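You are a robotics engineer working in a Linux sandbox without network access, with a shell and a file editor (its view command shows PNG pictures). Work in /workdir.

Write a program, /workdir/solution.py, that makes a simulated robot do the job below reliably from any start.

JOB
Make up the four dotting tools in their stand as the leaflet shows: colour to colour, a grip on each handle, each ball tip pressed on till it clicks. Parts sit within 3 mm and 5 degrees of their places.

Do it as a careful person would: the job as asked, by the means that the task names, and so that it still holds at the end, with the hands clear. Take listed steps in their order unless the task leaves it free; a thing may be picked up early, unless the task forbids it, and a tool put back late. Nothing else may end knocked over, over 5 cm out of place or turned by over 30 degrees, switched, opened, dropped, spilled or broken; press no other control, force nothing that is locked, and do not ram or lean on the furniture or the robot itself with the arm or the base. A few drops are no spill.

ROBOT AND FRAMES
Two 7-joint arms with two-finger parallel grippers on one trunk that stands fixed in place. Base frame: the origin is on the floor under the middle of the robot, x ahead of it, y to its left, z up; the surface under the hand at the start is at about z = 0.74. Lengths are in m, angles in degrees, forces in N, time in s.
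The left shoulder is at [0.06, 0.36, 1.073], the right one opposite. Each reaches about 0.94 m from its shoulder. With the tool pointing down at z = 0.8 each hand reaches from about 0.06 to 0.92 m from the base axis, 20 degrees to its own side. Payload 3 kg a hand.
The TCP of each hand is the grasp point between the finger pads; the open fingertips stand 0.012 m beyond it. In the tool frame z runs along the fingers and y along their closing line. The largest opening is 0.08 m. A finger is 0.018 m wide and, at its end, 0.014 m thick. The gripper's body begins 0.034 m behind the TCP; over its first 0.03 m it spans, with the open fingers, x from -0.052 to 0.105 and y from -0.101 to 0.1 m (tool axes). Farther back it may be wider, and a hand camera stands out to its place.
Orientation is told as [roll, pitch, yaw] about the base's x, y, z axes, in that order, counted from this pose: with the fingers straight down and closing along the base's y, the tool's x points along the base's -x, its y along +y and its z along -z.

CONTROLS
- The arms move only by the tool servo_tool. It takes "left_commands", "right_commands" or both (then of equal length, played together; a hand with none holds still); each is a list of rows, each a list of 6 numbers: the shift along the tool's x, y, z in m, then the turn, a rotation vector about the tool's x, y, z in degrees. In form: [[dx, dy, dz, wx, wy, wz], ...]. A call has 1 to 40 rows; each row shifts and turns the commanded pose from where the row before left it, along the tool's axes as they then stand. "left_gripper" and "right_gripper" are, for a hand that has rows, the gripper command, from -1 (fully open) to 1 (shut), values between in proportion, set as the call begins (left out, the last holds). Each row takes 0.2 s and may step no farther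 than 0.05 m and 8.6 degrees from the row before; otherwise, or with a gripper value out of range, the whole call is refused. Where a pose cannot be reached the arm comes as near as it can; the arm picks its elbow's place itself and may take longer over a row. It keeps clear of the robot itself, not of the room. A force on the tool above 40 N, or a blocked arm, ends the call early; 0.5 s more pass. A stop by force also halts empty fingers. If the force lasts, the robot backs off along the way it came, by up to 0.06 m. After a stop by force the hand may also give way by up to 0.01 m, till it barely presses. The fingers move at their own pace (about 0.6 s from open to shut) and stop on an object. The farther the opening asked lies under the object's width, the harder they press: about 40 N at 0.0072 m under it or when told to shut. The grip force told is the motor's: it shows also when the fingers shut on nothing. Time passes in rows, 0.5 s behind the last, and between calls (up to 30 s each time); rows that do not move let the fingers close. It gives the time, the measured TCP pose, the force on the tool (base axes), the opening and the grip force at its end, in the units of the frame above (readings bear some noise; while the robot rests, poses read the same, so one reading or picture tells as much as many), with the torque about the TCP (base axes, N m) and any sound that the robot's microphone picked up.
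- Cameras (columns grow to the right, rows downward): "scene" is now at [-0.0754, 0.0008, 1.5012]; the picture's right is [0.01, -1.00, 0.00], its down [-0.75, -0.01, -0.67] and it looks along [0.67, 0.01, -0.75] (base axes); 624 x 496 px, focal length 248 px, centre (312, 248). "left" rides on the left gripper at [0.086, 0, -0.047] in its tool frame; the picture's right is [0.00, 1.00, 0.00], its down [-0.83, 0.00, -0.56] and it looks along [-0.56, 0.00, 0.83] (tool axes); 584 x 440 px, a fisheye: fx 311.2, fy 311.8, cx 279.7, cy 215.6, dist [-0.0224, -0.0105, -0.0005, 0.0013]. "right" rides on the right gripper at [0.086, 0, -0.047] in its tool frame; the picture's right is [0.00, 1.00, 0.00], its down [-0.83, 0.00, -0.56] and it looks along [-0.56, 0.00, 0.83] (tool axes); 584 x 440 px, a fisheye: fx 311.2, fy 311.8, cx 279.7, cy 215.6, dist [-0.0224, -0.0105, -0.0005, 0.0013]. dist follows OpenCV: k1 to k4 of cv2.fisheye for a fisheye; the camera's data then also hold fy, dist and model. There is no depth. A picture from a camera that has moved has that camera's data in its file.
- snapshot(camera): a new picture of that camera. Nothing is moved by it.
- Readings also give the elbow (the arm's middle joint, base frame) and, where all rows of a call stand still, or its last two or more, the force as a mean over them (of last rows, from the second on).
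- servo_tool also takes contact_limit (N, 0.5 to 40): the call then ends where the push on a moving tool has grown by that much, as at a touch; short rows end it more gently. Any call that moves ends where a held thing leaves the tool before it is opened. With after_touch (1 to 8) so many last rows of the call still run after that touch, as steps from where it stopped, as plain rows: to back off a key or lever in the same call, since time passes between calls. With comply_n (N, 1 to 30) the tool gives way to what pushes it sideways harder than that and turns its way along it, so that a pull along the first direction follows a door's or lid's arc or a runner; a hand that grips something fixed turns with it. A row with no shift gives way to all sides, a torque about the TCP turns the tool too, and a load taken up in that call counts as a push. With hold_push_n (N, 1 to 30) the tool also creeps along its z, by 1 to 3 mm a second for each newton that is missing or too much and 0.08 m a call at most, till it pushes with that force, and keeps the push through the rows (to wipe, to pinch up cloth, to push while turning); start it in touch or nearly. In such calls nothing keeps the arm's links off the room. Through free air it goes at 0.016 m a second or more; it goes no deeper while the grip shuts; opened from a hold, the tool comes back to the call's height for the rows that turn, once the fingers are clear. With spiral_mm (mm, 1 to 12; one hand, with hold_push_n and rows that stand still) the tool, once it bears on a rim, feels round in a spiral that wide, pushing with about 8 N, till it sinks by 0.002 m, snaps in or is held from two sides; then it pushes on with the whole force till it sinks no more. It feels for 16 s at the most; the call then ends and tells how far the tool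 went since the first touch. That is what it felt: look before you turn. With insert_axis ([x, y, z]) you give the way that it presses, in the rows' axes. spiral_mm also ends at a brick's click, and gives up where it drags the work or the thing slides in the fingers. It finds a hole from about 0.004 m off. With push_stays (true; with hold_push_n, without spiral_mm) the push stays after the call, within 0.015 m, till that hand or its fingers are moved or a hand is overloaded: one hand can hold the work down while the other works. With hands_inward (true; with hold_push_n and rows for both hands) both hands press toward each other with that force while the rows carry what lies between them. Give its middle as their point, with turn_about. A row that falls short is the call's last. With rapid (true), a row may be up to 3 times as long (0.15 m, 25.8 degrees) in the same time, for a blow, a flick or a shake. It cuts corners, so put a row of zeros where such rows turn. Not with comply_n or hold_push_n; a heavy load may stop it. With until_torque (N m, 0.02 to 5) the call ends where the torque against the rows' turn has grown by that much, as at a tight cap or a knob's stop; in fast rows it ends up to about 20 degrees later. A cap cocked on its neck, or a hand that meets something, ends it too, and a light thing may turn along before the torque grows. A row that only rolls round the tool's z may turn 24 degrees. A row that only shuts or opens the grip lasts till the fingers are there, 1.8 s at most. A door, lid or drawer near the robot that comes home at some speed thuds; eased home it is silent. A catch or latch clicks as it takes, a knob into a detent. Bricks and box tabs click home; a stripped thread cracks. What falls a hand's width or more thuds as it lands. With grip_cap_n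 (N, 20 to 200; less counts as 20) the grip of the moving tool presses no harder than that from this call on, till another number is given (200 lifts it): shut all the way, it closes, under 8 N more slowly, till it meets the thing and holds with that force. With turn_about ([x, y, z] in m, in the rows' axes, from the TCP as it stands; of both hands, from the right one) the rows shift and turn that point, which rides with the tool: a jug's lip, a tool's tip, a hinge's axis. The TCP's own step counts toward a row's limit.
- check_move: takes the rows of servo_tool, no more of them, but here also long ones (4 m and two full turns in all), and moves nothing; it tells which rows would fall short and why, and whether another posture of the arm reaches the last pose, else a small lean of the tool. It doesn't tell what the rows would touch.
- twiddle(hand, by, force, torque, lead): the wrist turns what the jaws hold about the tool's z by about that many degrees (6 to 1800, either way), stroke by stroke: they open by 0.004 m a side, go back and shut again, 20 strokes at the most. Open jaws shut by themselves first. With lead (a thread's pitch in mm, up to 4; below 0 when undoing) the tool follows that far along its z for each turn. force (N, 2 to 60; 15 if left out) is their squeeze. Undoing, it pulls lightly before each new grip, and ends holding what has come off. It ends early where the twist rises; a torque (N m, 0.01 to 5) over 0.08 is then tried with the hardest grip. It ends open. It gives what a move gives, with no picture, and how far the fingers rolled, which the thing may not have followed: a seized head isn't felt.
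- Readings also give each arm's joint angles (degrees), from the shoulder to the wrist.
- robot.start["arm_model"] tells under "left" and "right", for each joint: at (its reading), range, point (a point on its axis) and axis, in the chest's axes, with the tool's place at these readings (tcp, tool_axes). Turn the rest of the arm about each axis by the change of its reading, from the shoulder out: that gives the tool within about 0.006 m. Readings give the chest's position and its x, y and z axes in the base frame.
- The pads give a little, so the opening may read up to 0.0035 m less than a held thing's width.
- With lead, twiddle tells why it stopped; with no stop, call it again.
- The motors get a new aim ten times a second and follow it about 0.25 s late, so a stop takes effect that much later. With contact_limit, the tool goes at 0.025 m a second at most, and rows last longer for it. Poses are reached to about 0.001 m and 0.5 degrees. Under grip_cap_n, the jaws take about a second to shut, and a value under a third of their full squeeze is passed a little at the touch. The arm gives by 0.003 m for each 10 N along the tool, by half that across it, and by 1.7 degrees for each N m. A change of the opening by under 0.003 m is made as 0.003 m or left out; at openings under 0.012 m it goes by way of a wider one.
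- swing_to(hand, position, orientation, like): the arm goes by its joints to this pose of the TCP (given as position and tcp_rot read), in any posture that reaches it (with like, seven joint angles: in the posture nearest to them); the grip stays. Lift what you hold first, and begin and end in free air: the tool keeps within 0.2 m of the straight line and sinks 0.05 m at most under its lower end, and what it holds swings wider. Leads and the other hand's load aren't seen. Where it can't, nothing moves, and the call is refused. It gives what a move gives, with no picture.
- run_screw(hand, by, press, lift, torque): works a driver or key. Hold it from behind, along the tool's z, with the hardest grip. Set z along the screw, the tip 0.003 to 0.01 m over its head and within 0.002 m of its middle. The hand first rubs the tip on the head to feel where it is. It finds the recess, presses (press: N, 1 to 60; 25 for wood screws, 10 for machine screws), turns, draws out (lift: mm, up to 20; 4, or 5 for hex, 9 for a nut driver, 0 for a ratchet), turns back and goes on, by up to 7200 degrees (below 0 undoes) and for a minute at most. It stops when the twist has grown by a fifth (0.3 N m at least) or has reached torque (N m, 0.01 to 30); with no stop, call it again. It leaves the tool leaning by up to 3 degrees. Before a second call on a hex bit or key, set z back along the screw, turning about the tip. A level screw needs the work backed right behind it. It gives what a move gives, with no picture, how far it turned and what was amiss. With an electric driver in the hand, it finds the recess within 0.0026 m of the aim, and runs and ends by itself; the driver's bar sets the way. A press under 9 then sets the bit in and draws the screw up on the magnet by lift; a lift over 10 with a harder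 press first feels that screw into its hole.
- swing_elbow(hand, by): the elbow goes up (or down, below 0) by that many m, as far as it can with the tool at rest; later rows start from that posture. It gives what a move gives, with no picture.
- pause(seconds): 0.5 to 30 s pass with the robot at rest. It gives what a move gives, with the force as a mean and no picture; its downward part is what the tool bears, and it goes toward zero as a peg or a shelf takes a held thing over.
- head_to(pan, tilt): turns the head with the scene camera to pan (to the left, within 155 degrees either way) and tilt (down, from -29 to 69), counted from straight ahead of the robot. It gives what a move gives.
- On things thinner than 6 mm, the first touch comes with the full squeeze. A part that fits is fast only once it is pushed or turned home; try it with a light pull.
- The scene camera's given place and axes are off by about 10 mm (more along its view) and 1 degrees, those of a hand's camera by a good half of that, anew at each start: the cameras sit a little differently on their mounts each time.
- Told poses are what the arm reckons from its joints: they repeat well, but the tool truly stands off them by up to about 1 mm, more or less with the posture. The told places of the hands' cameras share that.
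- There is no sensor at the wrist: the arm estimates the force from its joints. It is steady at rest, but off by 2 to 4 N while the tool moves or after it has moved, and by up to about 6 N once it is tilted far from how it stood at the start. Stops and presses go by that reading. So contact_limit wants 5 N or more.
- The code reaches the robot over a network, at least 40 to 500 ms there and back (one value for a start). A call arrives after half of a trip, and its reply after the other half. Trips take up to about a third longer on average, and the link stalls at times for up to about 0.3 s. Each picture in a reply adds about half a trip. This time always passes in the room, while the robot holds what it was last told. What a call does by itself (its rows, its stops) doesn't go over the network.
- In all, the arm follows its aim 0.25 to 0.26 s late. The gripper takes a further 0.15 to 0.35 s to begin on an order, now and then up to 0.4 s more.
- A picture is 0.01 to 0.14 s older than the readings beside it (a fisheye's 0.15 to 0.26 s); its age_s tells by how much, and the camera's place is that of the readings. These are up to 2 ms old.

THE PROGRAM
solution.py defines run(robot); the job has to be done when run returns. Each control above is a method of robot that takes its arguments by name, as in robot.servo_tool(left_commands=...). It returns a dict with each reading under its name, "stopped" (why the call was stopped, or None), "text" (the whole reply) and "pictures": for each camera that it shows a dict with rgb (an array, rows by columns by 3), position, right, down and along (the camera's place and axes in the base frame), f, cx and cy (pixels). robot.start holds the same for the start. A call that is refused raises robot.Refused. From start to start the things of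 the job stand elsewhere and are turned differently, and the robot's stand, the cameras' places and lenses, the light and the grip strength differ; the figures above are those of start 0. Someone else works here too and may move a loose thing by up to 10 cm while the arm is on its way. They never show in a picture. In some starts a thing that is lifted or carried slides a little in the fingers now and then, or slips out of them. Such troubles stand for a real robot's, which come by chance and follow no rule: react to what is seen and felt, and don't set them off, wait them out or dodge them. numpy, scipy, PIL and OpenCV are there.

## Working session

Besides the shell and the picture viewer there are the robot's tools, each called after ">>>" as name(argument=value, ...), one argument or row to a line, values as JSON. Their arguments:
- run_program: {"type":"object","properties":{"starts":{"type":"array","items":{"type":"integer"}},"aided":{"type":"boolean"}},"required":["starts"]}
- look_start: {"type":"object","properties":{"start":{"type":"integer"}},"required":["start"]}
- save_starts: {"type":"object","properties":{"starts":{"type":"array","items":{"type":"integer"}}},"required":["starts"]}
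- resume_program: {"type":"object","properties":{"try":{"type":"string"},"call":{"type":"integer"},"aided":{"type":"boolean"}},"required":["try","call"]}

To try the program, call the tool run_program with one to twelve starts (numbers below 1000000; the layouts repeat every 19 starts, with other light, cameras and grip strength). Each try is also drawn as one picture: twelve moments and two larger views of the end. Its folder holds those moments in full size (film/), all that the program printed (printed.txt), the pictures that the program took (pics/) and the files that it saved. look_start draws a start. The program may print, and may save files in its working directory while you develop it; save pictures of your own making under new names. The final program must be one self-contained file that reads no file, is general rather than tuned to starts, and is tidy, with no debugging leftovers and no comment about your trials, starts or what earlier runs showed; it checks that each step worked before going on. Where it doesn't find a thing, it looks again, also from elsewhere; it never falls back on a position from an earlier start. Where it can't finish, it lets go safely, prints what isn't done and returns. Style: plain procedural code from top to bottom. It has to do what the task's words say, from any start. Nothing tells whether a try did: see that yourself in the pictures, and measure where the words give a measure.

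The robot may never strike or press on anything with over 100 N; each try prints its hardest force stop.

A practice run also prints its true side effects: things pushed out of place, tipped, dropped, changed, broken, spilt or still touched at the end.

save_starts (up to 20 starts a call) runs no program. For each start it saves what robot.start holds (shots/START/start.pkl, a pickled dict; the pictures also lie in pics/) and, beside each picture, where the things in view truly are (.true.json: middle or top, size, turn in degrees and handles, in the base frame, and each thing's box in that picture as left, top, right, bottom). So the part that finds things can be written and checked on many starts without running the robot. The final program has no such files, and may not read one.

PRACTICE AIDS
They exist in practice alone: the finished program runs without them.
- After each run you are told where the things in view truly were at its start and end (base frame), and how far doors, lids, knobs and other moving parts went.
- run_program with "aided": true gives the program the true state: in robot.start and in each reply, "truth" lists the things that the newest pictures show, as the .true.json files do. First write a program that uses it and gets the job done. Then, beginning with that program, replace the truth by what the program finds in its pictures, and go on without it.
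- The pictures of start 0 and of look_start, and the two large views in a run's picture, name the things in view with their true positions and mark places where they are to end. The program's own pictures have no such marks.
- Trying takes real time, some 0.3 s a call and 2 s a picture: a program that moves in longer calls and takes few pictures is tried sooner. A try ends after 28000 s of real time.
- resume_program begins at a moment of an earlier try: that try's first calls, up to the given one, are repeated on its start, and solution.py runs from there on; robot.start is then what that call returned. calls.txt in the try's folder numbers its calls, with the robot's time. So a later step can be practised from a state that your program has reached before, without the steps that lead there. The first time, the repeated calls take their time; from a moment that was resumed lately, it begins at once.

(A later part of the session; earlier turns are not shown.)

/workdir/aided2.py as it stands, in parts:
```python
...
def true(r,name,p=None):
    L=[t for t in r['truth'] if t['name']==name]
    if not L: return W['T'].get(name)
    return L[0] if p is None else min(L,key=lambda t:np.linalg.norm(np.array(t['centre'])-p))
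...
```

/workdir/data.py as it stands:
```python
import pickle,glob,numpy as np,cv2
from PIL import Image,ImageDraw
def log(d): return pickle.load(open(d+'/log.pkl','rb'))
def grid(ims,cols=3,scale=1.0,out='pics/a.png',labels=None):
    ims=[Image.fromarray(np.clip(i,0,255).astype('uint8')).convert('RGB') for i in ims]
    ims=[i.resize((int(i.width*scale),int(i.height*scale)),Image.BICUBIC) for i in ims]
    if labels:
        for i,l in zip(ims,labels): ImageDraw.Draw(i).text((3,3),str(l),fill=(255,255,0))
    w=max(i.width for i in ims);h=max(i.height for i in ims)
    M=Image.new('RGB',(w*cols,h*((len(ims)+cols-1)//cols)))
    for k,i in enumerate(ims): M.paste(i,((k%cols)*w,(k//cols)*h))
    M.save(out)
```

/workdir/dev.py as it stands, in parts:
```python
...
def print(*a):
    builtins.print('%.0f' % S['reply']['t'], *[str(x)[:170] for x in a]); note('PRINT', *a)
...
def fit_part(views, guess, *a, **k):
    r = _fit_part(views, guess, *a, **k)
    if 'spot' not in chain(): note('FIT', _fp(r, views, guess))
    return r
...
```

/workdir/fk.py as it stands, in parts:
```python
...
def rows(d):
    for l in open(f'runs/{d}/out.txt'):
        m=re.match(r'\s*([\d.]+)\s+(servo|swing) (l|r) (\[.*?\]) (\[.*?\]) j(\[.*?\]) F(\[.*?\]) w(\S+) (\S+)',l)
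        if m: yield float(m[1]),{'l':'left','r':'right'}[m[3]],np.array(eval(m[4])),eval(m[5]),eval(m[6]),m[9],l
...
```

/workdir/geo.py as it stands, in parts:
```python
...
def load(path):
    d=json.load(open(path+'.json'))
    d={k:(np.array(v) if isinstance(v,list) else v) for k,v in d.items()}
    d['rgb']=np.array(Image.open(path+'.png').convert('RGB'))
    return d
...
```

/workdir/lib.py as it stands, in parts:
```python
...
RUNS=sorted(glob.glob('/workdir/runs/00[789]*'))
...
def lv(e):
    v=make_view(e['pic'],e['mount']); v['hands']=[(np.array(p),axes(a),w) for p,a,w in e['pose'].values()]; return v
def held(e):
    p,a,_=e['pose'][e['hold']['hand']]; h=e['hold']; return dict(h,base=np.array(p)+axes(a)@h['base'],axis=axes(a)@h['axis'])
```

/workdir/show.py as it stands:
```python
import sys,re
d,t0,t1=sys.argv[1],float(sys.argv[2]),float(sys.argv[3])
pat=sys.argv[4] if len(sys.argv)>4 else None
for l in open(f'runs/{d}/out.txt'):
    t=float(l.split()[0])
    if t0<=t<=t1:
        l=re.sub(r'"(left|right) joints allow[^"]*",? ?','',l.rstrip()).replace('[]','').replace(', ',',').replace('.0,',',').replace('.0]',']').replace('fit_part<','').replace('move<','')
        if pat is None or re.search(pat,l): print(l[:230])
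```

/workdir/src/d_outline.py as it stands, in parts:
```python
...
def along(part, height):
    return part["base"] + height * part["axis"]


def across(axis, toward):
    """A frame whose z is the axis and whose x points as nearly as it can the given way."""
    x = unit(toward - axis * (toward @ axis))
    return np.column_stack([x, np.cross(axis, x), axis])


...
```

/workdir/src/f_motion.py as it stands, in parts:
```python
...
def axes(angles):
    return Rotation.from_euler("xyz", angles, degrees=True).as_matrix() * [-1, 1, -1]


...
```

```bash
cd /workdir && cat > t9.py <<'E'
from lib import *
import sys,itertools
from multiprocessing import Pool
def work(d):
    L=log(d); out=[]
    for i,e in enumerate(L):
        if not e['hold'] or e['hold']['hand']!=e['hand'] or not e['tag'].startswith(('line_up','hand_over','set_down')): continue
        v=lv(e); part=held(e); h=e['hold']; pivot=-h['base']@h['axis']; F=axes(e['pose'][e['hand']][1])
        sw=np.cross(F[:,1],part['axis'])
        kept=fit_part([v],part,sw,[0.0004,0.0004,0.0005,0.006,0.005],pivot)
        best=kept
        if kept['match']<0.68:
            sp=[0.006,0.0007,0.008,0.15,0.01]
            st=[(a,0,b,c,0) for a in (-1,-.5,0,.5,1) for b in (-1.5,-1,-.5,0,.5,1) for c in (-1,0,1)]
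            best=fit_part([v],part,sw,sp,pivot,st)
        fr=across(part['axis'],sw)
        out.append((d,i,e['t'],h['kind'],h['colour'],kept['match'],best['match'],(along(best,pivot)-along(part,pivot))@fr*1000,np.degrees(best['axis']@fr[:,0]),best))
    return out
if __name__=='__main__':
    R=sum(Pool(2).map(work,sorted(glob.glob('runs/011*'))),[])
    pickle.dump(R,open('wide.pkl','wb'))
    for r in R:
        if r[6]>r[5]+0.15 and (np.linalg.norm(r[7])>2.5 or abs(r[8])>4): print(r[0][9:],r[1],r[2],r[3],r[4],'%.2f %.2f'%r[5:7],r[7].round(1),round(r[8],1))
E
OMP_NUM_THREADS=1 timeout 575 python3 t9.py
```

```text
start10 18 80.4 handle blue 0.61 0.78 [ 5.1 -0.2 -4.4] 2.4
start10 62 287.4 grip None 0.30 0.71 [-2.3 -1.7 -0.1] -5.1
start10 69 317.8 grip None 0.35 0.70 [-0.3 -1.7  0.3] -4.9
start11 18 70.8 handle blue 0.38 0.65 [-0.5  1.1  1.2] -4.5
start11 19 80.5 handle blue 0.34 0.73 [ 4.3 -1.5  0.4] 4.6
start11 30 130.6 handle green 0.45 0.65 [ 5.4  1.3 -4.3] 1.3
start11 54 232.9 handle red 0.46 0.64 [ 4.8  1.3 -3.4] 1.6
start11 62 273.1 grip None 0.60 0.82 [ 1.5 -0.7 -2. ] -0.1
start11 96 427.9 tip blue 0.37 0.69 [ 2.6 -1.1 -0.1] -0.3
start11 112 499.2 tip yellow 0.29 0.57 [-3.   1.3  1.7] -3.2
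start11 118 532.0 tip red 0.28 0.57 [-1.8  0.7  2.8] -3.1
start14 69 309.2 grip None 0.45 0.71 [-0.9 -1.1 -0.2] -5.4
start14 83 366.2 grip None 0.54 0.70 [-1.7 -1.1  0.8] -5.6
start14 97 436.1 tip yellow 0.53 0.77 [ 3.9 -0.7 -2.7] 3.5
start15 97 531.5 tip green 0.50 0.72 [-2.3 -0.7  0.8] 0.1
start18 33 159.0 handle green 0.38 0.70 [-2.5  0.7  0.5] 0.5
start18 64 314.8 grip None 0.59 0.83 [-2.5  0.5  1.3] -1.1
start18 71 355.3 grip None 0.30 0.82 [-4.3  1.3  2.2] -1.0
start18 92 464.5 tip blue 0.25 0.74 [-2.8  1.3  1.8] -1.1
start18 99 507.2 tip green 0.45 0.73 [-1.9  0.9  1.7] -0.3
start19 30 122.0 handle green 0.50 0.68 [ 2.8  0.7 -2.9] -3.6
start19 54 224.0 handle red 0.53 0.70 [ 5.8  0.9 -4.7] 2.2
start19 62 264.0 grip None 0.57 0.76 [-1.9  0.8  0.6] -6.2
start19 83 356.1 grip None 0.44 0.71 [ 2.8  0.7 -0.8] 2.2
start20 101 615.1 tip green 0.22 0.64 [-2.   0.3  1.7] -19.6
start20 102 617.6 tip green 0.38 0.65 [-4.1  0.3  5. ] -10.2
start20 107 730.7 tip green 0.48 0.65 [ 1.6  0.  -2.8] -2.2
start20 110 769.3 tip green 0.29 0.59 [ 0.2 -0.2  3.4] 0.7
start21 18 73.5 handle red 0.62 0.80 [ 5.2  0.1 -4.6] 1.8
start21 30 127.5 handle yellow 0.52 0.72 [ 5.7  0.2 -5.1] 2.4
start21 32 136.7 handle yellow 0.40 0.66 [-4.8  0.7  4.8] -0.9
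start21 54 233.7 handle blue 0.56 0.81 [ 5.   0.8 -5.1] 2.2
start21 55 240.5 handle blue 0.49 0.74 [-7.9  0.3  5.9] -3.1
start21 64 276.1 grip None 0.34 0.60 [ 0.   0.9 -0.6] -5.8
start21 92 397.8 tip red 0.38 0.65 [ 6.8  0.5 -3.7] 4.7
start3 20 111.1 handle blue 0.60 0.81 [0.6 1.4 2.5] -0.1
start3 25 137.6 handle blue 0.67 0.82 [ 3.8 -1.  -5.1] 1.0
start3 38 213.1 handle green 0.61 0.77 [1.1 1.  2. ] -0.4
start3 61 370.3 handle red 0.31 0.55 [ 4.8 -0.1  1.6] -2.9
start3 66 397.2 handle red 0.25 0.70 [ 5.3 -1.7 -9.1] 0.8
start3 76 443.8 grip None 0.23 0.68 [ -1.1   1.1 -13.2] -1.1
start3 82 486.3 grip None 0.54 0.74 [-1.3  1.  -0.1] -5.5
start36 26 118.3 handle green 0.50 0.66 [2.  0.6 2. ] -1.8
start36 38 173.6 handle yellow 0.45 0.61 [3.2 0.6 2.6] -1.5
start36 50 223.8 handle red 0.48 0.67 [2.6 0.7 3.2] -2.0
start8 62 275.9 grip None 0.36 0.66 [-0.9  1.   0.6] -6.3
start8 101 494.1 tip green 0.15 0.75 [0.4 1.  2.4] -0.2
```

```bash
cd /workdir && cat > st3.py <<'E'
from fk import *
import sys
for d in sorted(glob.glob('runs/%s*'%sys.argv[1])):
    cur={}; res=[]
    for t,h,p,a,q,tag,l in rows(d[5:]):
        w=float(re.search(r' w(\S+)',l)[1])
        if 'close_on' in tag: cur[h]=[(t,w)]
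        elif h in cur:
            if w>25:
                W=np.array([x[1] for x in cur[h]])
                if np.ptp(W)>0.15: res.append('%.0f:%s'%(cur[h][0][0],' '.join('%g'%x for i,x in enumerate(W) if i==0 or x!=W[i-1])))
                del cur[h]
            else: cur[h].append((t,w))
    print(d[5:],res)
E
python3 st3.py 011; python3 st3.py 010;  python3 st3.py 009 | cut -c1-300
```

```text
011_start10 []
011_start11 ['52:12 11.8', '230:8.4 8.6', '528:13.4 13.2']
011_start12 ['546:13.3 13.1']
011_start14 []
011_start15 ['279:8.5 8.3', '438:17 16.8', '475:13.1 12.9']
011_start18 []
011_start19 ['351:16.7 17 16.7', '415:13.2 13']
011_start20 ['568:12.9 13.3 12.9']
011_start21 ['518:13.6 14 13.6', '549:13.2 13.6 13.2']
011_start3 ['438:16.8 17.3 16.6', '750:17 16.8']
011_start36 ['68:8.2 8.4']
011_start8 []
010_start3 []
010_start7 []
009_start1 []
009_start1007 []
009_start2008 []
009_start30010 []
009_start4 []
009_start40011 []
009_start5 []
009_start50012 []
009_start6 []
009_start600014 []
009_start700015 []
009_start800018 []
```

```bash
cd /workdir && python3 show.py 011_start8 446 447 'SPOT' | cut -c1-200; python3 show.py 011_start21 453 463 'SPOT|CHOOSE|FIT' | cut -c1-200; grep -h "stopped in row 8" runs/011_start8/out.txt | grep take | cut -c200-600; cat > t8.py <<'E'
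from lib import *
ims=[];lab=[]
def at(d,t):
    L=log('runs/'+d); i=int(np.argmin([abs(e['t']-t) for e in L])); return L,i
for d,t in (('011_start8',451.3),('011_start21',457.4),('011_start21',466.3),('011_start11',401.2),('011_start19',444.7),('011_start3',640)):
    L,i=at(d,t); e=L[i]; ims.append(e['pic']['rgb']); lab.append(f'{d} {i}')
grid(ims,3,0.75,labels=lab)
E
python3 t8.py
```

```text
 446.8 SPOT tip green [([538,-209,767],(0.37),True_),([874,-31,768],(0.35),True_)]
 446.8 SPOT grip None 
 446.8 SPOT tip red 
 446.8 SPOT tip yellow 
 446.8 SPOT tip green [([538,-209,767],(0.37),True_)]
 446.8 SPOT tip blue 
 457.4 FIT fit_loose<take<pick_up n1 tip green base[846.4,-101.4,745] axis[0,-0,57.3] m=0.08 s=1.5 d[0.3,-6.1,0.1]
 458.4 SPOT grip None 
 458.4 SPOT tip red 
 458.4 SPOT tip yellow 
 458.4 SPOT tip green [([560,-224,766],(0.3),True_),([574,-78,763],(0.27),True_)]
 458.4 SPOT tip blue [([588,-362,767],(0.29),True_)]
 458.4 CHOOSE_GRASP ['right',0,np.float64(18.0)]
 [160.0, -250.0]", "stopped in row 8 (right hand): the force on the tool changed by as much as was asked; the commanded pose now lies on the row's line, as far along as t"]
```

View /workdir/pics/a.png

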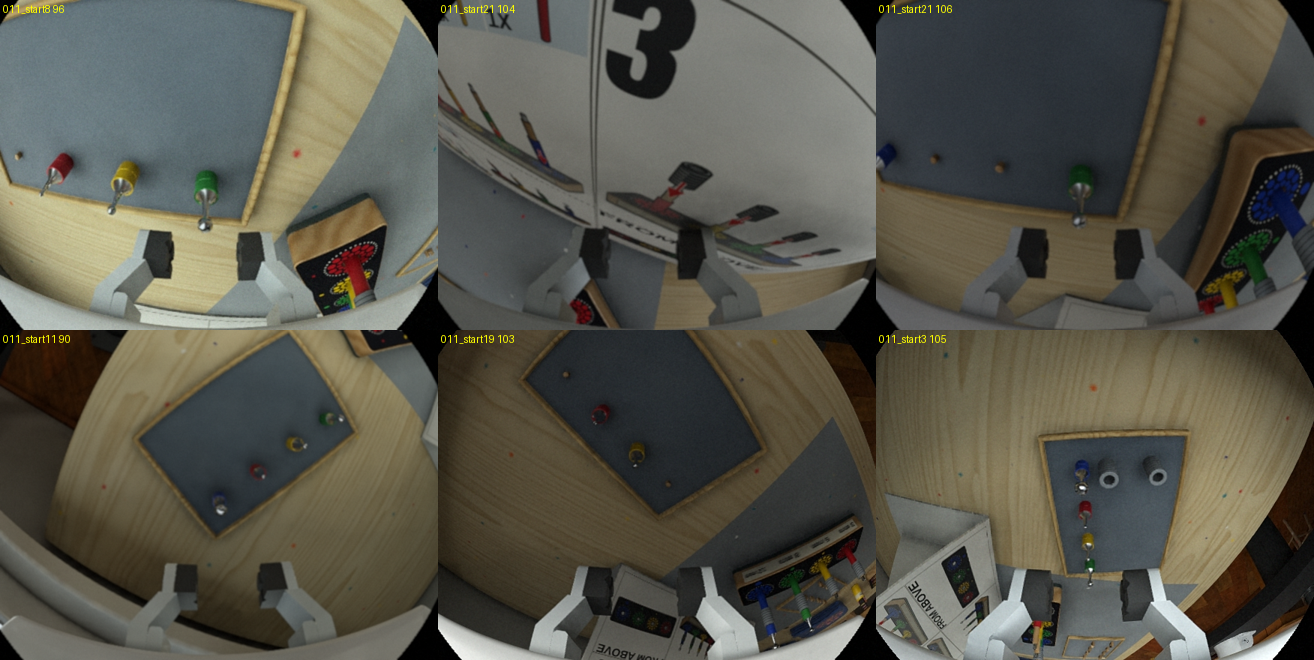

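```bash
cd /workdir && cat > t10.py <<'E'
import json,glob,numpy as np,pickle
T={}
for k in range(19):
    D={}
    for f in glob.glob(f'shots/{k}/pics/*.true.json'):
        j=json.load(open(f)); j=j if isinstance(j,list) else j.get('things',j)
        for t in j: D[t['name']]=t
    T[k]=D
for d in sorted(glob.glob('runs/00[789]*')+glob.glob('runs/010*')):
    k=int(d.split('start')[1])%19
    for e in pickle.load(open(d+'/log.pkl','rb')):
        for t in e.get('truth') or []:
            T[k].setdefault(t['name'],t)
pickle.dump(T,open('layouts.pkl','wb'))
print(T[8].get('leaflet'))
for k in T:
    g=lambda n:(np.round(T[k][n].get('centre',T[k][n].get('middle')),3).tolist()[:2],T[k][n].get('yaw')) if n in T[k] else None
    print(k,'stand',g('tool stand'),'leaf',g('leaflet'),'paint',g('yellow fabric paint'))
print({n for k in T for n in T[k]})
E
python3 t10.py
```

```text
{'name': 'leaflet', 'centre': [0.893, -0.05, 0.873], 'size': [0.42, 0.193, 0.265], 'yaw': -87.0, 'tilt': 0, 'foot_top_z': [0.74, 1.005], 'box': [-4, 234, 298, 453]}
0 stand ([0.604, 0.046], -28.0) leaf ([0.891, -0.004], -96.0) paint ([0.56, 0.5], -60.0)
1 stand ([0.735, 0.035], -31.0) leaf ([0.998, 0.025], -84.0) paint ([0.61, 0.5], -60.0)
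2 stand ([0.598, -0.055], -155.0) leaf ([0.897, -0.008], -107.0) paint ([0.51, 0.5], -60.0)
3 stand ([0.868, 0.019], 94.0) leaf ([1.039, -0.019], -89.0) paint ([0.71, 0.5], -60.0)
4 stand ([0.763, -0.136], 98.0) leaf ([0.945, -0.017], -90.0) paint ([0.56, 0.45], -60.0)
5 stand ([0.701, 0.055], -19.0) leaf ([0.981, 0.05], -82.0) paint ([0.61, 0.5], -60.0)
6 stand ([0.672, -0.026], 89.0) leaf ([0.888, 0.001], -92.0) paint ([0.51, 0.45], -60.0)
7 stand ([0.744, -0.034], 128.0) leaf ([0.999, -0.037], -100.0) paint ([0.61, 0.45], -60.0)
8 stand ([0.626, -0.015], 48.0) leaf ([0.893, -0.05], -87.0) paint None
9 stand ([0.725, 0.05], 176.0) leaf ([0.972, 0.009], -90.0) paint ([0.61, 0.5], -60.0)
10 stand ([0.684, -0.007], -20.0) leaf None paint None
11 stand ([0.731, -0.027], 57.0) leaf None paint None
12 stand ([0.622, 0.028], 155.0) leaf ([0.887, -0.014], -87.0) paint None
13 stand ([0.787, -0.025], 105.0) leaf ([0.989, 0.048], -87.0) paint ([0.61, 0.5], -60.0)
14 stand ([0.716, 0.002], 166.0) leaf None paint ([0.61, 0.5], -60.0)
15 stand ([0.701, 0.056], 22.0) leaf None paint ([0.61, 0.5], -60.0)
16 stand ([0.749, -0.039], 175.0) leaf ([1.033, 0.005], -80.0) paint ([0.66, 0.45], -60.0)
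17 stand ([0.744, 0.016], 44.0) leaf ([1.036, 0.026], -102.0) paint ([0.66, 0.5], -60.0)
18 stand ([0.752, 0.019], -27.0) leaf None paint None
{'green ball tip', 'handle tray', 'blue ball tip', 'orange fabric paint', 'leaflet', 'pink fabric paint', 'tool stand', 'folded blue t-shirt', 'fabric paint caddy', 'blue tool handle', 'red tool handle', 'tip tray', 'yellow ball tip', 'yellow tool handle', 'grey finger grip', 'green tool handle', 'red ball tip', 'yellow fabric paint'}
```

```bash
cd /workdir && cat t5.py | head -40; python3 - <<'E'
from lib import *
import collections
L=log(RUNS[3]); print(collections.Counter(e['tag'] for e in L)); print(L[30].keys())
E
```

```text
from lib import *
rng=np.random.default_rng(0)
R={};bad=[]
ST=[(0,0,0,0,0)]+[tuple(s*np.eye(5)[k]) for k in (0,2,3) for s in (-1,1)]
for d in RUNS:
    L=log(d)
    for i,e in enumerate(L):
        tag,_,name=e['tag'].partition(' ')
        if tag not in ('lift','near','taken','carried','above'): continue
        t=nearest(e,name);g=truepart(t);p,a,w=e['pose'][e['hand']];T=axes_(a);p=np.array(p)
        if w<0.003: continue
        if tag in('carried','taken'):
            g['axis']=-axes_([0,-45,-90])[:,0];g['base']=np.array(t['centre'])-g['axis']*0.0505
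        elif t['tilt']<5: g['axis']=UP;g['base']=np.array(t['centre'])-UP*length(g)/2
        v=vw(d,e);piv=(p-g['base'])@g['axis']
        F=across(g['axis'],np.cross(T[:,1],g['axis']))
        n=rng.normal(size=3)*[0.0015,0.002,0.035]
        ax=unit(g['axis']+F[:,0]*n[2]);g2=dict(g,axis=ax,base=along(g,piv)+F[:,0]*n[0]+F[:,2]*n[1]-piv*ax)
        f=fit_part([v],g2,F[:,0],[0.003,0.001,0.004,0.07,0.01],piv,ST)
        s=0.08 if tag in('carried',) or (tag=='lift' and g['kind']=='handle') else 0
        r=np.r_[(along(f,s)-along(g,s))@F*1000,np.degrees((f['axis']-g['axis'])@F[:,:2]),f['match']]
        R.setdefault((g['kind'],tag),[]).append(r)
        if np.abs(r[:3]).max()>3.5: bad.append((d[-6:],i,e['tag'],r))
for k,v in R.items():
    v=np.array(v);print(k,len(v),'mean',v.mean(0),'sd',v.std(0),'max',np.abs(v).max(0)[:5],'minmatch %.2f'%v[:,5].min())
print(len(bad))
for b in bad[:15]: print(*b)
Counter({'look grey finger grip': 8, 'calib': 6, 'tray grey finger grip': 4, 'grasp grey finger grip': 4, 'lift grey finger grip': 4, 'above grey finger grip': 4, 'near grey finger grip': 4, 'seated grey finger grip': 4, 'done grey finger grip': 4, 'look red tool handle': 2, 'look yellow tool handle': 2, 'look green tool handle': 2, 'look blue tool handle': 2, 'look red ball tip': 2, 'look yellow ball tip': 2, 'look green ball tip': 2, 'look blue ball tip': 2, 'grasp red tool handle': 1, 'lift red tool handle': 1, 'carried red tool handle': 1, 'hand1 red tool handle': 1, 'hand2 red tool handle': 1, 'taken red tool handle': 1, 'above red tool handle': 1, 'near red tool handle': 1, 'seated red tool handle': 1, 'done red tool handle': 1, 'grasp yellow tool handle': 1, 'lift yellow tool handle': 1, 'carried yellow tool handle': 1, 'hand1 yellow tool handle': 1, 'hand2 yellow tool handle':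 1, 'taken yellow tool handle': 1, 'above yellow tool handle': 1, 'near yellow tool handle': 1, 'seated yellow tool handle': 1, 'done yellow tool handle': 1, 'grasp green tool handle': 1, 'lift green tool handle': 1, 'carried green tool handle': 1, 'hand1 green tool handle': 1, 'hand2 green tool handle': 1, 'taken green tool handle': 1, 'above green tool handle': 1, 'near green tool handle': 1, 'seated green tool handle': 1, 'done green tool handle': 1, 'grasp blue tool handle': 1, 'lift blue tool handle': 1, 'carried blue tool handle': 1, 'hand1 blue tool handle': 1, 'hand2 blue tool handle': 1, 'taken blue tool handle': 1, 'above blue tool handle': 1, 'near blue tool handle': 1, 'seated blue tool handle': 1, 'done blue tool handle': 1, 'tray red ball tip': 1, 'grasp red ball tip': 1, 'lift red ball tip': 1, 'above red ball tip': 1, 'near red ball tip': 1, 'seated red ball tip': 1, 'done red ball tip': 1, 'tray yellow ball tip': 1, 'grasp yellow ball tip': 1, 'lift yellow ball tip': 1, 'above yellow ball tip': 1, 'near yellow ball tip': 1, 'seated yellow ball tip': 1, 'done yellow ball tip': 1, 'tray green ball tip': 1, 'grasp green ball tip': 1, 'lift green ball tip': 1, 'above green ball tip': 1, 'near green ball tip': 1, 'seated green ball tip': 1, 'done green ball tip': 1, 'tray blue ball tip': 1, 'grasp blue ball tip': 1, 'lift blue ball tip': 1, 'above blue ball tip': 1, 'near blue ball tip': 1, 'seated blue ball tip': 1, 'done blue ball tip': 1})
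dict_keys(['tag', 'hand', 'pic', 'truth', 'pose', 't'])
```

```bash
cd /workdir; ls; wc -l src/*.py dev.py; cat src/a_head.py src/b_camera.py src/c_stand.py
```

```text
aided1.py
aided2.py
body.py
build.sh
data.py
dev.py
fk.py
geo.py
jstat.py
layouts.pkl
lib.py
lib0.py
mont.py
mounts.pkl
o1.txt
o2.txt
o3.txt
pics
runs
shots
show.py
slipcheck.py
solution.py
src
st1.py
st2.py
st3.py
standfit.py
start0
t1.py
t10.py
t2.py
t3.py
t4.py
t5.py
t6.py
t7.py
t8.py
t9.py
tab.py
wide.pkl
zoom.py
   54 src/a_head.py
   66 src/b_camera.py
  104 src/c_stand.py
  147 src/d_outline.py
   71 src/e_spot.py
  222 src/f_motion.py
  421 src/g_job.py
   60 dev.py
 1145 total
"""Makes up four dotting tools in their stand: handles first, then grips, then ball tips."""
import cv2
import numpy as np
from scipy.optimize import least_squares
from scipy.spatial.transform import Rotation

UP = np.array([0.0, 0.0, 1.0])
TABLE = 0.74
COLOURS = ["red", "yellow", "green", "blue"]
SIDE = {"left": 1, "right": -1}
OTHER = {"left": "right", "right": "left"}

# The stand: four holes in a row, each in a painted flower of dots (count, ring radius, first angle, dot radius).
STAND_TOP = 0.778
HOLE_PITCH = 0.06
FLOWER = [(12, 0.0115, 0, 0.0024), (12, 0.0185, 15, 0.0038)]

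KINDS = ["handle", "grip", "tip"]
SEAT = {"handle": -0.028, "grip": 0.034, "tip": 0.064}
ENTRY = {"handle": 0.0, "grip": 0.073, "tip": 0.073}
GRASP_HEIGHT = {"handle": 0.08, "grip": 0.021, "tip": 0.015}
BODY_GRASP = 0.032
GLIMPSE = {"handle": 0.35, "grip": 0.35, "tip": 0.22}
UPPER_ARM, FOREARM, WRIST_OFFSET, WRIST_BACK = 0.3266, 0.3928, 0.088, 0.207
HAND_BOXES = np.array([((-0.02, -0.103, -0.1), (0.02, 0.103, -0.034)), ((-0.053, -0.017, -0.087), (-0.02, 0.017, -0.046)),
                       ((0.02, -0.022, -0.075), (0.105, 0.022, -0.034)), ((-0.05, -0.05, -0.25), (0.05, 0.05, -0.1)),
                       ((-0.011, -0.046, -0.034), (0.011, 0.046, -0.008)), ((-0.009, -0.031, -0.008), (0.009, 0.031, 0.012))])
OPEN = 0.03
CRUISE = 0.93
PARKED = np.array([0.6, 0.42, 0.98])
PARKED_JOINTS = [0, 6, 0, 126, 0, 49, 0]
TILTS = [0, 10, 20, 30, 40]
RELAY_COST = 8
LOOKOUTS = np.array([(0.62, 0.27), (0.62, -0.29), (0.62, 0.01), (0.74, 0.3), (0.74, -0.3), (0.74, -0.01),
                     (0.5, 0.15), (0.5, -0.15), (0.6, 0.48), (0.6, -0.46)])

S = {}


def unit(v):
    return v / (np.linalg.norm(v, axis=-1, keepdims=True) + 1e-12)


def turn(rotation_vector):
    return cv2.Rodrigues(np.asarray(rotation_vector, float))[0]


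def heading(degrees):
    return np.array([np.cos(np.radians(degrees)), np.sin(np.radians(degrees)), 0.0])


def bearing(v):
    return np.degrees(np.arctan2(v[1], v[0]))


# ---------------------------------------------------------------- cameras

def make_view(picture, mount):
    """A hand camera's picture, with the camera's place corrected for how it really sits on its mount."""
    u, _, v = np.linalg.svd(np.column_stack([picture["right"], picture["down"], picture["along"]]))
    view = dict(picture, told=(np.array(picture["position"], float), u @ v))
    view["rgb"] = cv2.GaussianBlur(picture["rgb"].astype(np.float32), (0, 0), 0.6)
    return remounted(view, mount)


def remounted(view, mount):
    position, frame = view["told"]
    return dict(view, position=position + frame @ mount[:3], frame=frame @ turn(mount[3:]))


def project(view, points):
    q = (points - view["position"]) @ view["frame"]
    r = np.hypot(q[..., 0], q[..., 1]) + 1e-12
    angle = np.minimum(np.arctan2(r, q[..., 2]), 1.5)
    k, square = view["dist"], angle * angle
    scale = angle * (1 + square * (k[0] + square * (k[1] + square * (k[2] + square * k[3])))) / r
    return np.stack([view["cx"] + view["f"] * scale * q[..., 0], view["cy"] + view["fy"] * scale * q[..., 1]], -1)


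def in_picture(view, pixels, margin=3):
    height, width = view["rgb"].shape[:2]
    u, v = pixels[..., 0], pixels[..., 1]
    inside_lens = np.hypot(u - view["cx"], v - view["cy"]) < view["f"] - margin
    return (u > margin) & (u < width - 1 - margin) & (v > margin) & (v < height - 1 - margin) & inside_lens


def sample(image, pixels):
    """The image's values at an array of pixel places of any shape."""
    flat = pixels.reshape(-1, 2).astype(np.float32)
    padded = np.pad(flat, ((0, 1024 - len(flat) % 1024), (0, 0))).reshape(-1, 1024, 2)
    values = cv2.remap(image, padded, None, cv2.INTER_LINEAR).reshape((-1,) + image.shape[2:])
    return values[:len(flat)].reshape(pixels.shape[:-1] + image.shape[2:])


def plane_grid(centre, half, cell):
    """Points of a level square round centre; the first index runs along x, the second along y."""
    steps = np.arange(-round(half / cell), round(half / cell) + 1) * cell
    return centre + np.stack(np.meshgrid(steps, steps, [0.0], indexing="ij"), -1)[:, :, 0]


def purity(rgb, colour):
    """How far the colour's own channels stand out above the others, as a share of the brightness."""
    r, g, b = rgb[..., 0], rgb[..., 1], rgb[..., 2]
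    if colour == "red":
        lead = r - np.maximum(g, b)
    elif colour == "yellow":
        lead = np.minimum(r, g) - b
    elif colour == "green":
        lead = g - np.maximum(r, b)
    else:
        lead = b - np.maximum(r, g)
    return lead / (np.maximum(np.maximum(r, g), b) + 12)


def likeness(rgb, colour):
    """From 0 to 1: how much these pixels look like that paint."""
    low, high = PURITY[colour]
    return np.clip((purity(rgb, colour) - low) / (high - low), 0, 1)

PURITY = {"red": (0.3, 0.55), "yellow": (0.35, 0.55), "green": (0.12, 0.3), "blue": (0.2, 0.4)}

# ---------------------------------------------------------------- the stand
# Its pose is (x, y, z, yaw): the middle of the row of holes, and the direction from red to blue.

def on_stand(stand, points):
    return stand[:3] + points @ turn(UP * np.radians(stand[3])).T


def hole(stand, colour):
    return on_stand(stand, np.array([(COLOURS.index(colour) - 1.5) * HOLE_PITCH, 0, 0]))


def flower_dots():
    """Every painted dot: its place on the stand, its radius and the number of its colour."""
    dots = [(np.array([(i - 1.5) * HOLE_PITCH, 0, 0]) + ring * heading(first + k * 360 / count), size, i)
            for i in range(4) for count, ring, first, size in FLOWER for k in range(count)]
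    return [np.array(column) for column in zip(*dots)]


def stand_guess(view, around, half):
    """The best match for the row of four flowers near a place."""
    cell = 0.002
    grid = plane_grid(np.r_[around[:2], STAND_TOP], half, cell)
    top = sample(view["rgb"], project(view, grid))
    distance = np.linalg.norm(plane_grid(np.zeros(3), 0.032, cell), axis=-1)
    ring, rest = (distance > 0.009) & (distance < 0.022), (distance > 0.025) & (distance < 0.032)
    kernel = (ring / ring.sum() - rest / rest.sum()).astype(np.float32)
    maps = [cv2.filter2D(likeness(top, colour), -1, kernel) for colour in COLOURS]
    roots = [np.sqrt(np.maximum(cv2.dilate(m, np.ones((5, 5))), 0)) for m in maps]
    best = (-1, 0, 0)
    for yaw in range(0, 360, 3):
        total = 0
        for i, root in enumerate(roots):
            dx, dy = np.round(heading(yaw)[:2] * (i - 1.5) * HOLE_PITCH / cell)
            total = total + cv2.warpAffine(root, np.array([[1, 0, -dy], [0, 1, -dx]]), root.shape, flags=cv2.INTER_NEAREST)
        best = max(best, (total.max(), yaw, total.argmax()))
    stand = np.r_[grid.reshape(-1, 3)[best[2]], best[1]]
    pixels, seen = [], []
    for colour, strength in zip(COLOURS, maps):
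        near = np.where(np.linalg.norm(grid - hole(stand, colour), axis=-1) < 0.014, strength, 0)
        weight = np.maximum(near - 0.8 * near.max(), 0)[..., None]
        if near.max() > 0.15:
            pixels.append(project(view, (grid * weight).sum((0, 1)) / weight.sum()))
            seen.append([(COLOURS.index(colour) - 1.5) * HOLE_PITCH, 0, 0])
    if len(seen) < 2:
        return None
    return stand_through(view, stand, np.array(seen), np.array(pixels), 2.0)


def stand_through(view, stand, points, pixels, noise):
    """The stand's pose that puts these of its points on these pixels."""
    def misfit(x):
        return np.r_[(project(view, on_stand(x, points)) - pixels).ravel() / noise, (x[2] - STAND_TOP) / 0.01]
    return least_squares(misfit, stand, loss="cauchy", x_scale=[1e-3, 1e-3, 1e-3, 1]).x


def measure_dots(view, stand):
    """The dots that show near where this pose puts them: their places on the stand, and their pixels."""
    places, sizes, numbers = flower_dots()
    patch = plane_grid(np.zeros(3), 1.2, 0.15).reshape(-1, 3)
    spread = np.linalg.norm(patch, axis=1)
    window = np.clip((1.2 - spread) / 0.15, 0, 1)
    bright = view["rgb"].max(2)
    found = places.copy()
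    for _ in range(10):
        values = sample(bright, project(view, on_stand(stand, found[:, None] + sizes[:, None, None] * patch)))
        weight = np.maximum(values - 0.55 * np.percentile(values, 90, axis=1, keepdims=True), 0) * window + 1e-6
        found = found + 1.5 * sizes[:, None] * (weight @ patch) / weight.sum(1, keepdims=True)
    pixels = project(view, on_stand(stand, found))
    core, rim = values[:, spread < 0.6].mean(1), values[:, (spread > 1.05) & (spread < 1.25)].mean(1)
    paint = sample(view["rgb"], pixels)
    painted = np.choose(numbers, [likeness(paint, colour) for colour in COLOURS]) > 0.3
    good = in_picture(view, pixels, 8) & painted & (rim < 0.85 * core) & (np.linalg.norm(found - places, axis=1) < 0.003)
    return places[good], pixels[good]


def fit_stand(view, stand):
    """Refines a pose on the dots. Gives it with the dots that agree, or None if too few do."""
    for noise in (1.0, 0.5, 0.3):
        points, pixels = measure_dots(view, stand)
        if len(points) < 16:
            return None
        stand = stand_through(view, stand, points, pixels, noise)
    agree = np.linalg.norm(project(view, on_stand(stand, points)) - pixels, axis=1) < 1.5
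    if agree.sum() < max(16, 0.6 * len(points)) or np.ptp(points[agree, 0]) < 0.06 or abs(stand[2] - STAND_TOP) > 0.02:
        return None
    return stand, points[agree], pixels[agree]


def find_stand(view, around, half):
    guess = stand_guess(view, around, half)
    return None if guess is None else fit_stand(view, guess)


def solve_mount(sightings, stand):
    """How a camera sits on its hand, from several views of the stand. Gives the mount, the stand and the misfit."""
    def misfit(x):
        level = turn(np.r_[x[10:], 0])
        rows = [project(remounted(view, x[:6]), x[6:9] + (on_stand(x[6:10], points) - x[6:9]) @ level) - pixels
                for view, points, pixels in sightings]
        return np.r_[np.concatenate(rows).ravel() / 0.3, x[:3] / 0.005, x[3:6] / 0.015, (x[8] - STAND_TOP) / 0.0002, x[10:] / 0.001]
    fit = least_squares(misfit, np.r_[np.zeros(6), stand, 0, 0], x_scale=[1e-3] * 9 + [0.3, 1e-3, 1e-3])
    return fit.x[:6], fit.x[6:10], 0.3 * np.median(np.abs(fit.fun))
```

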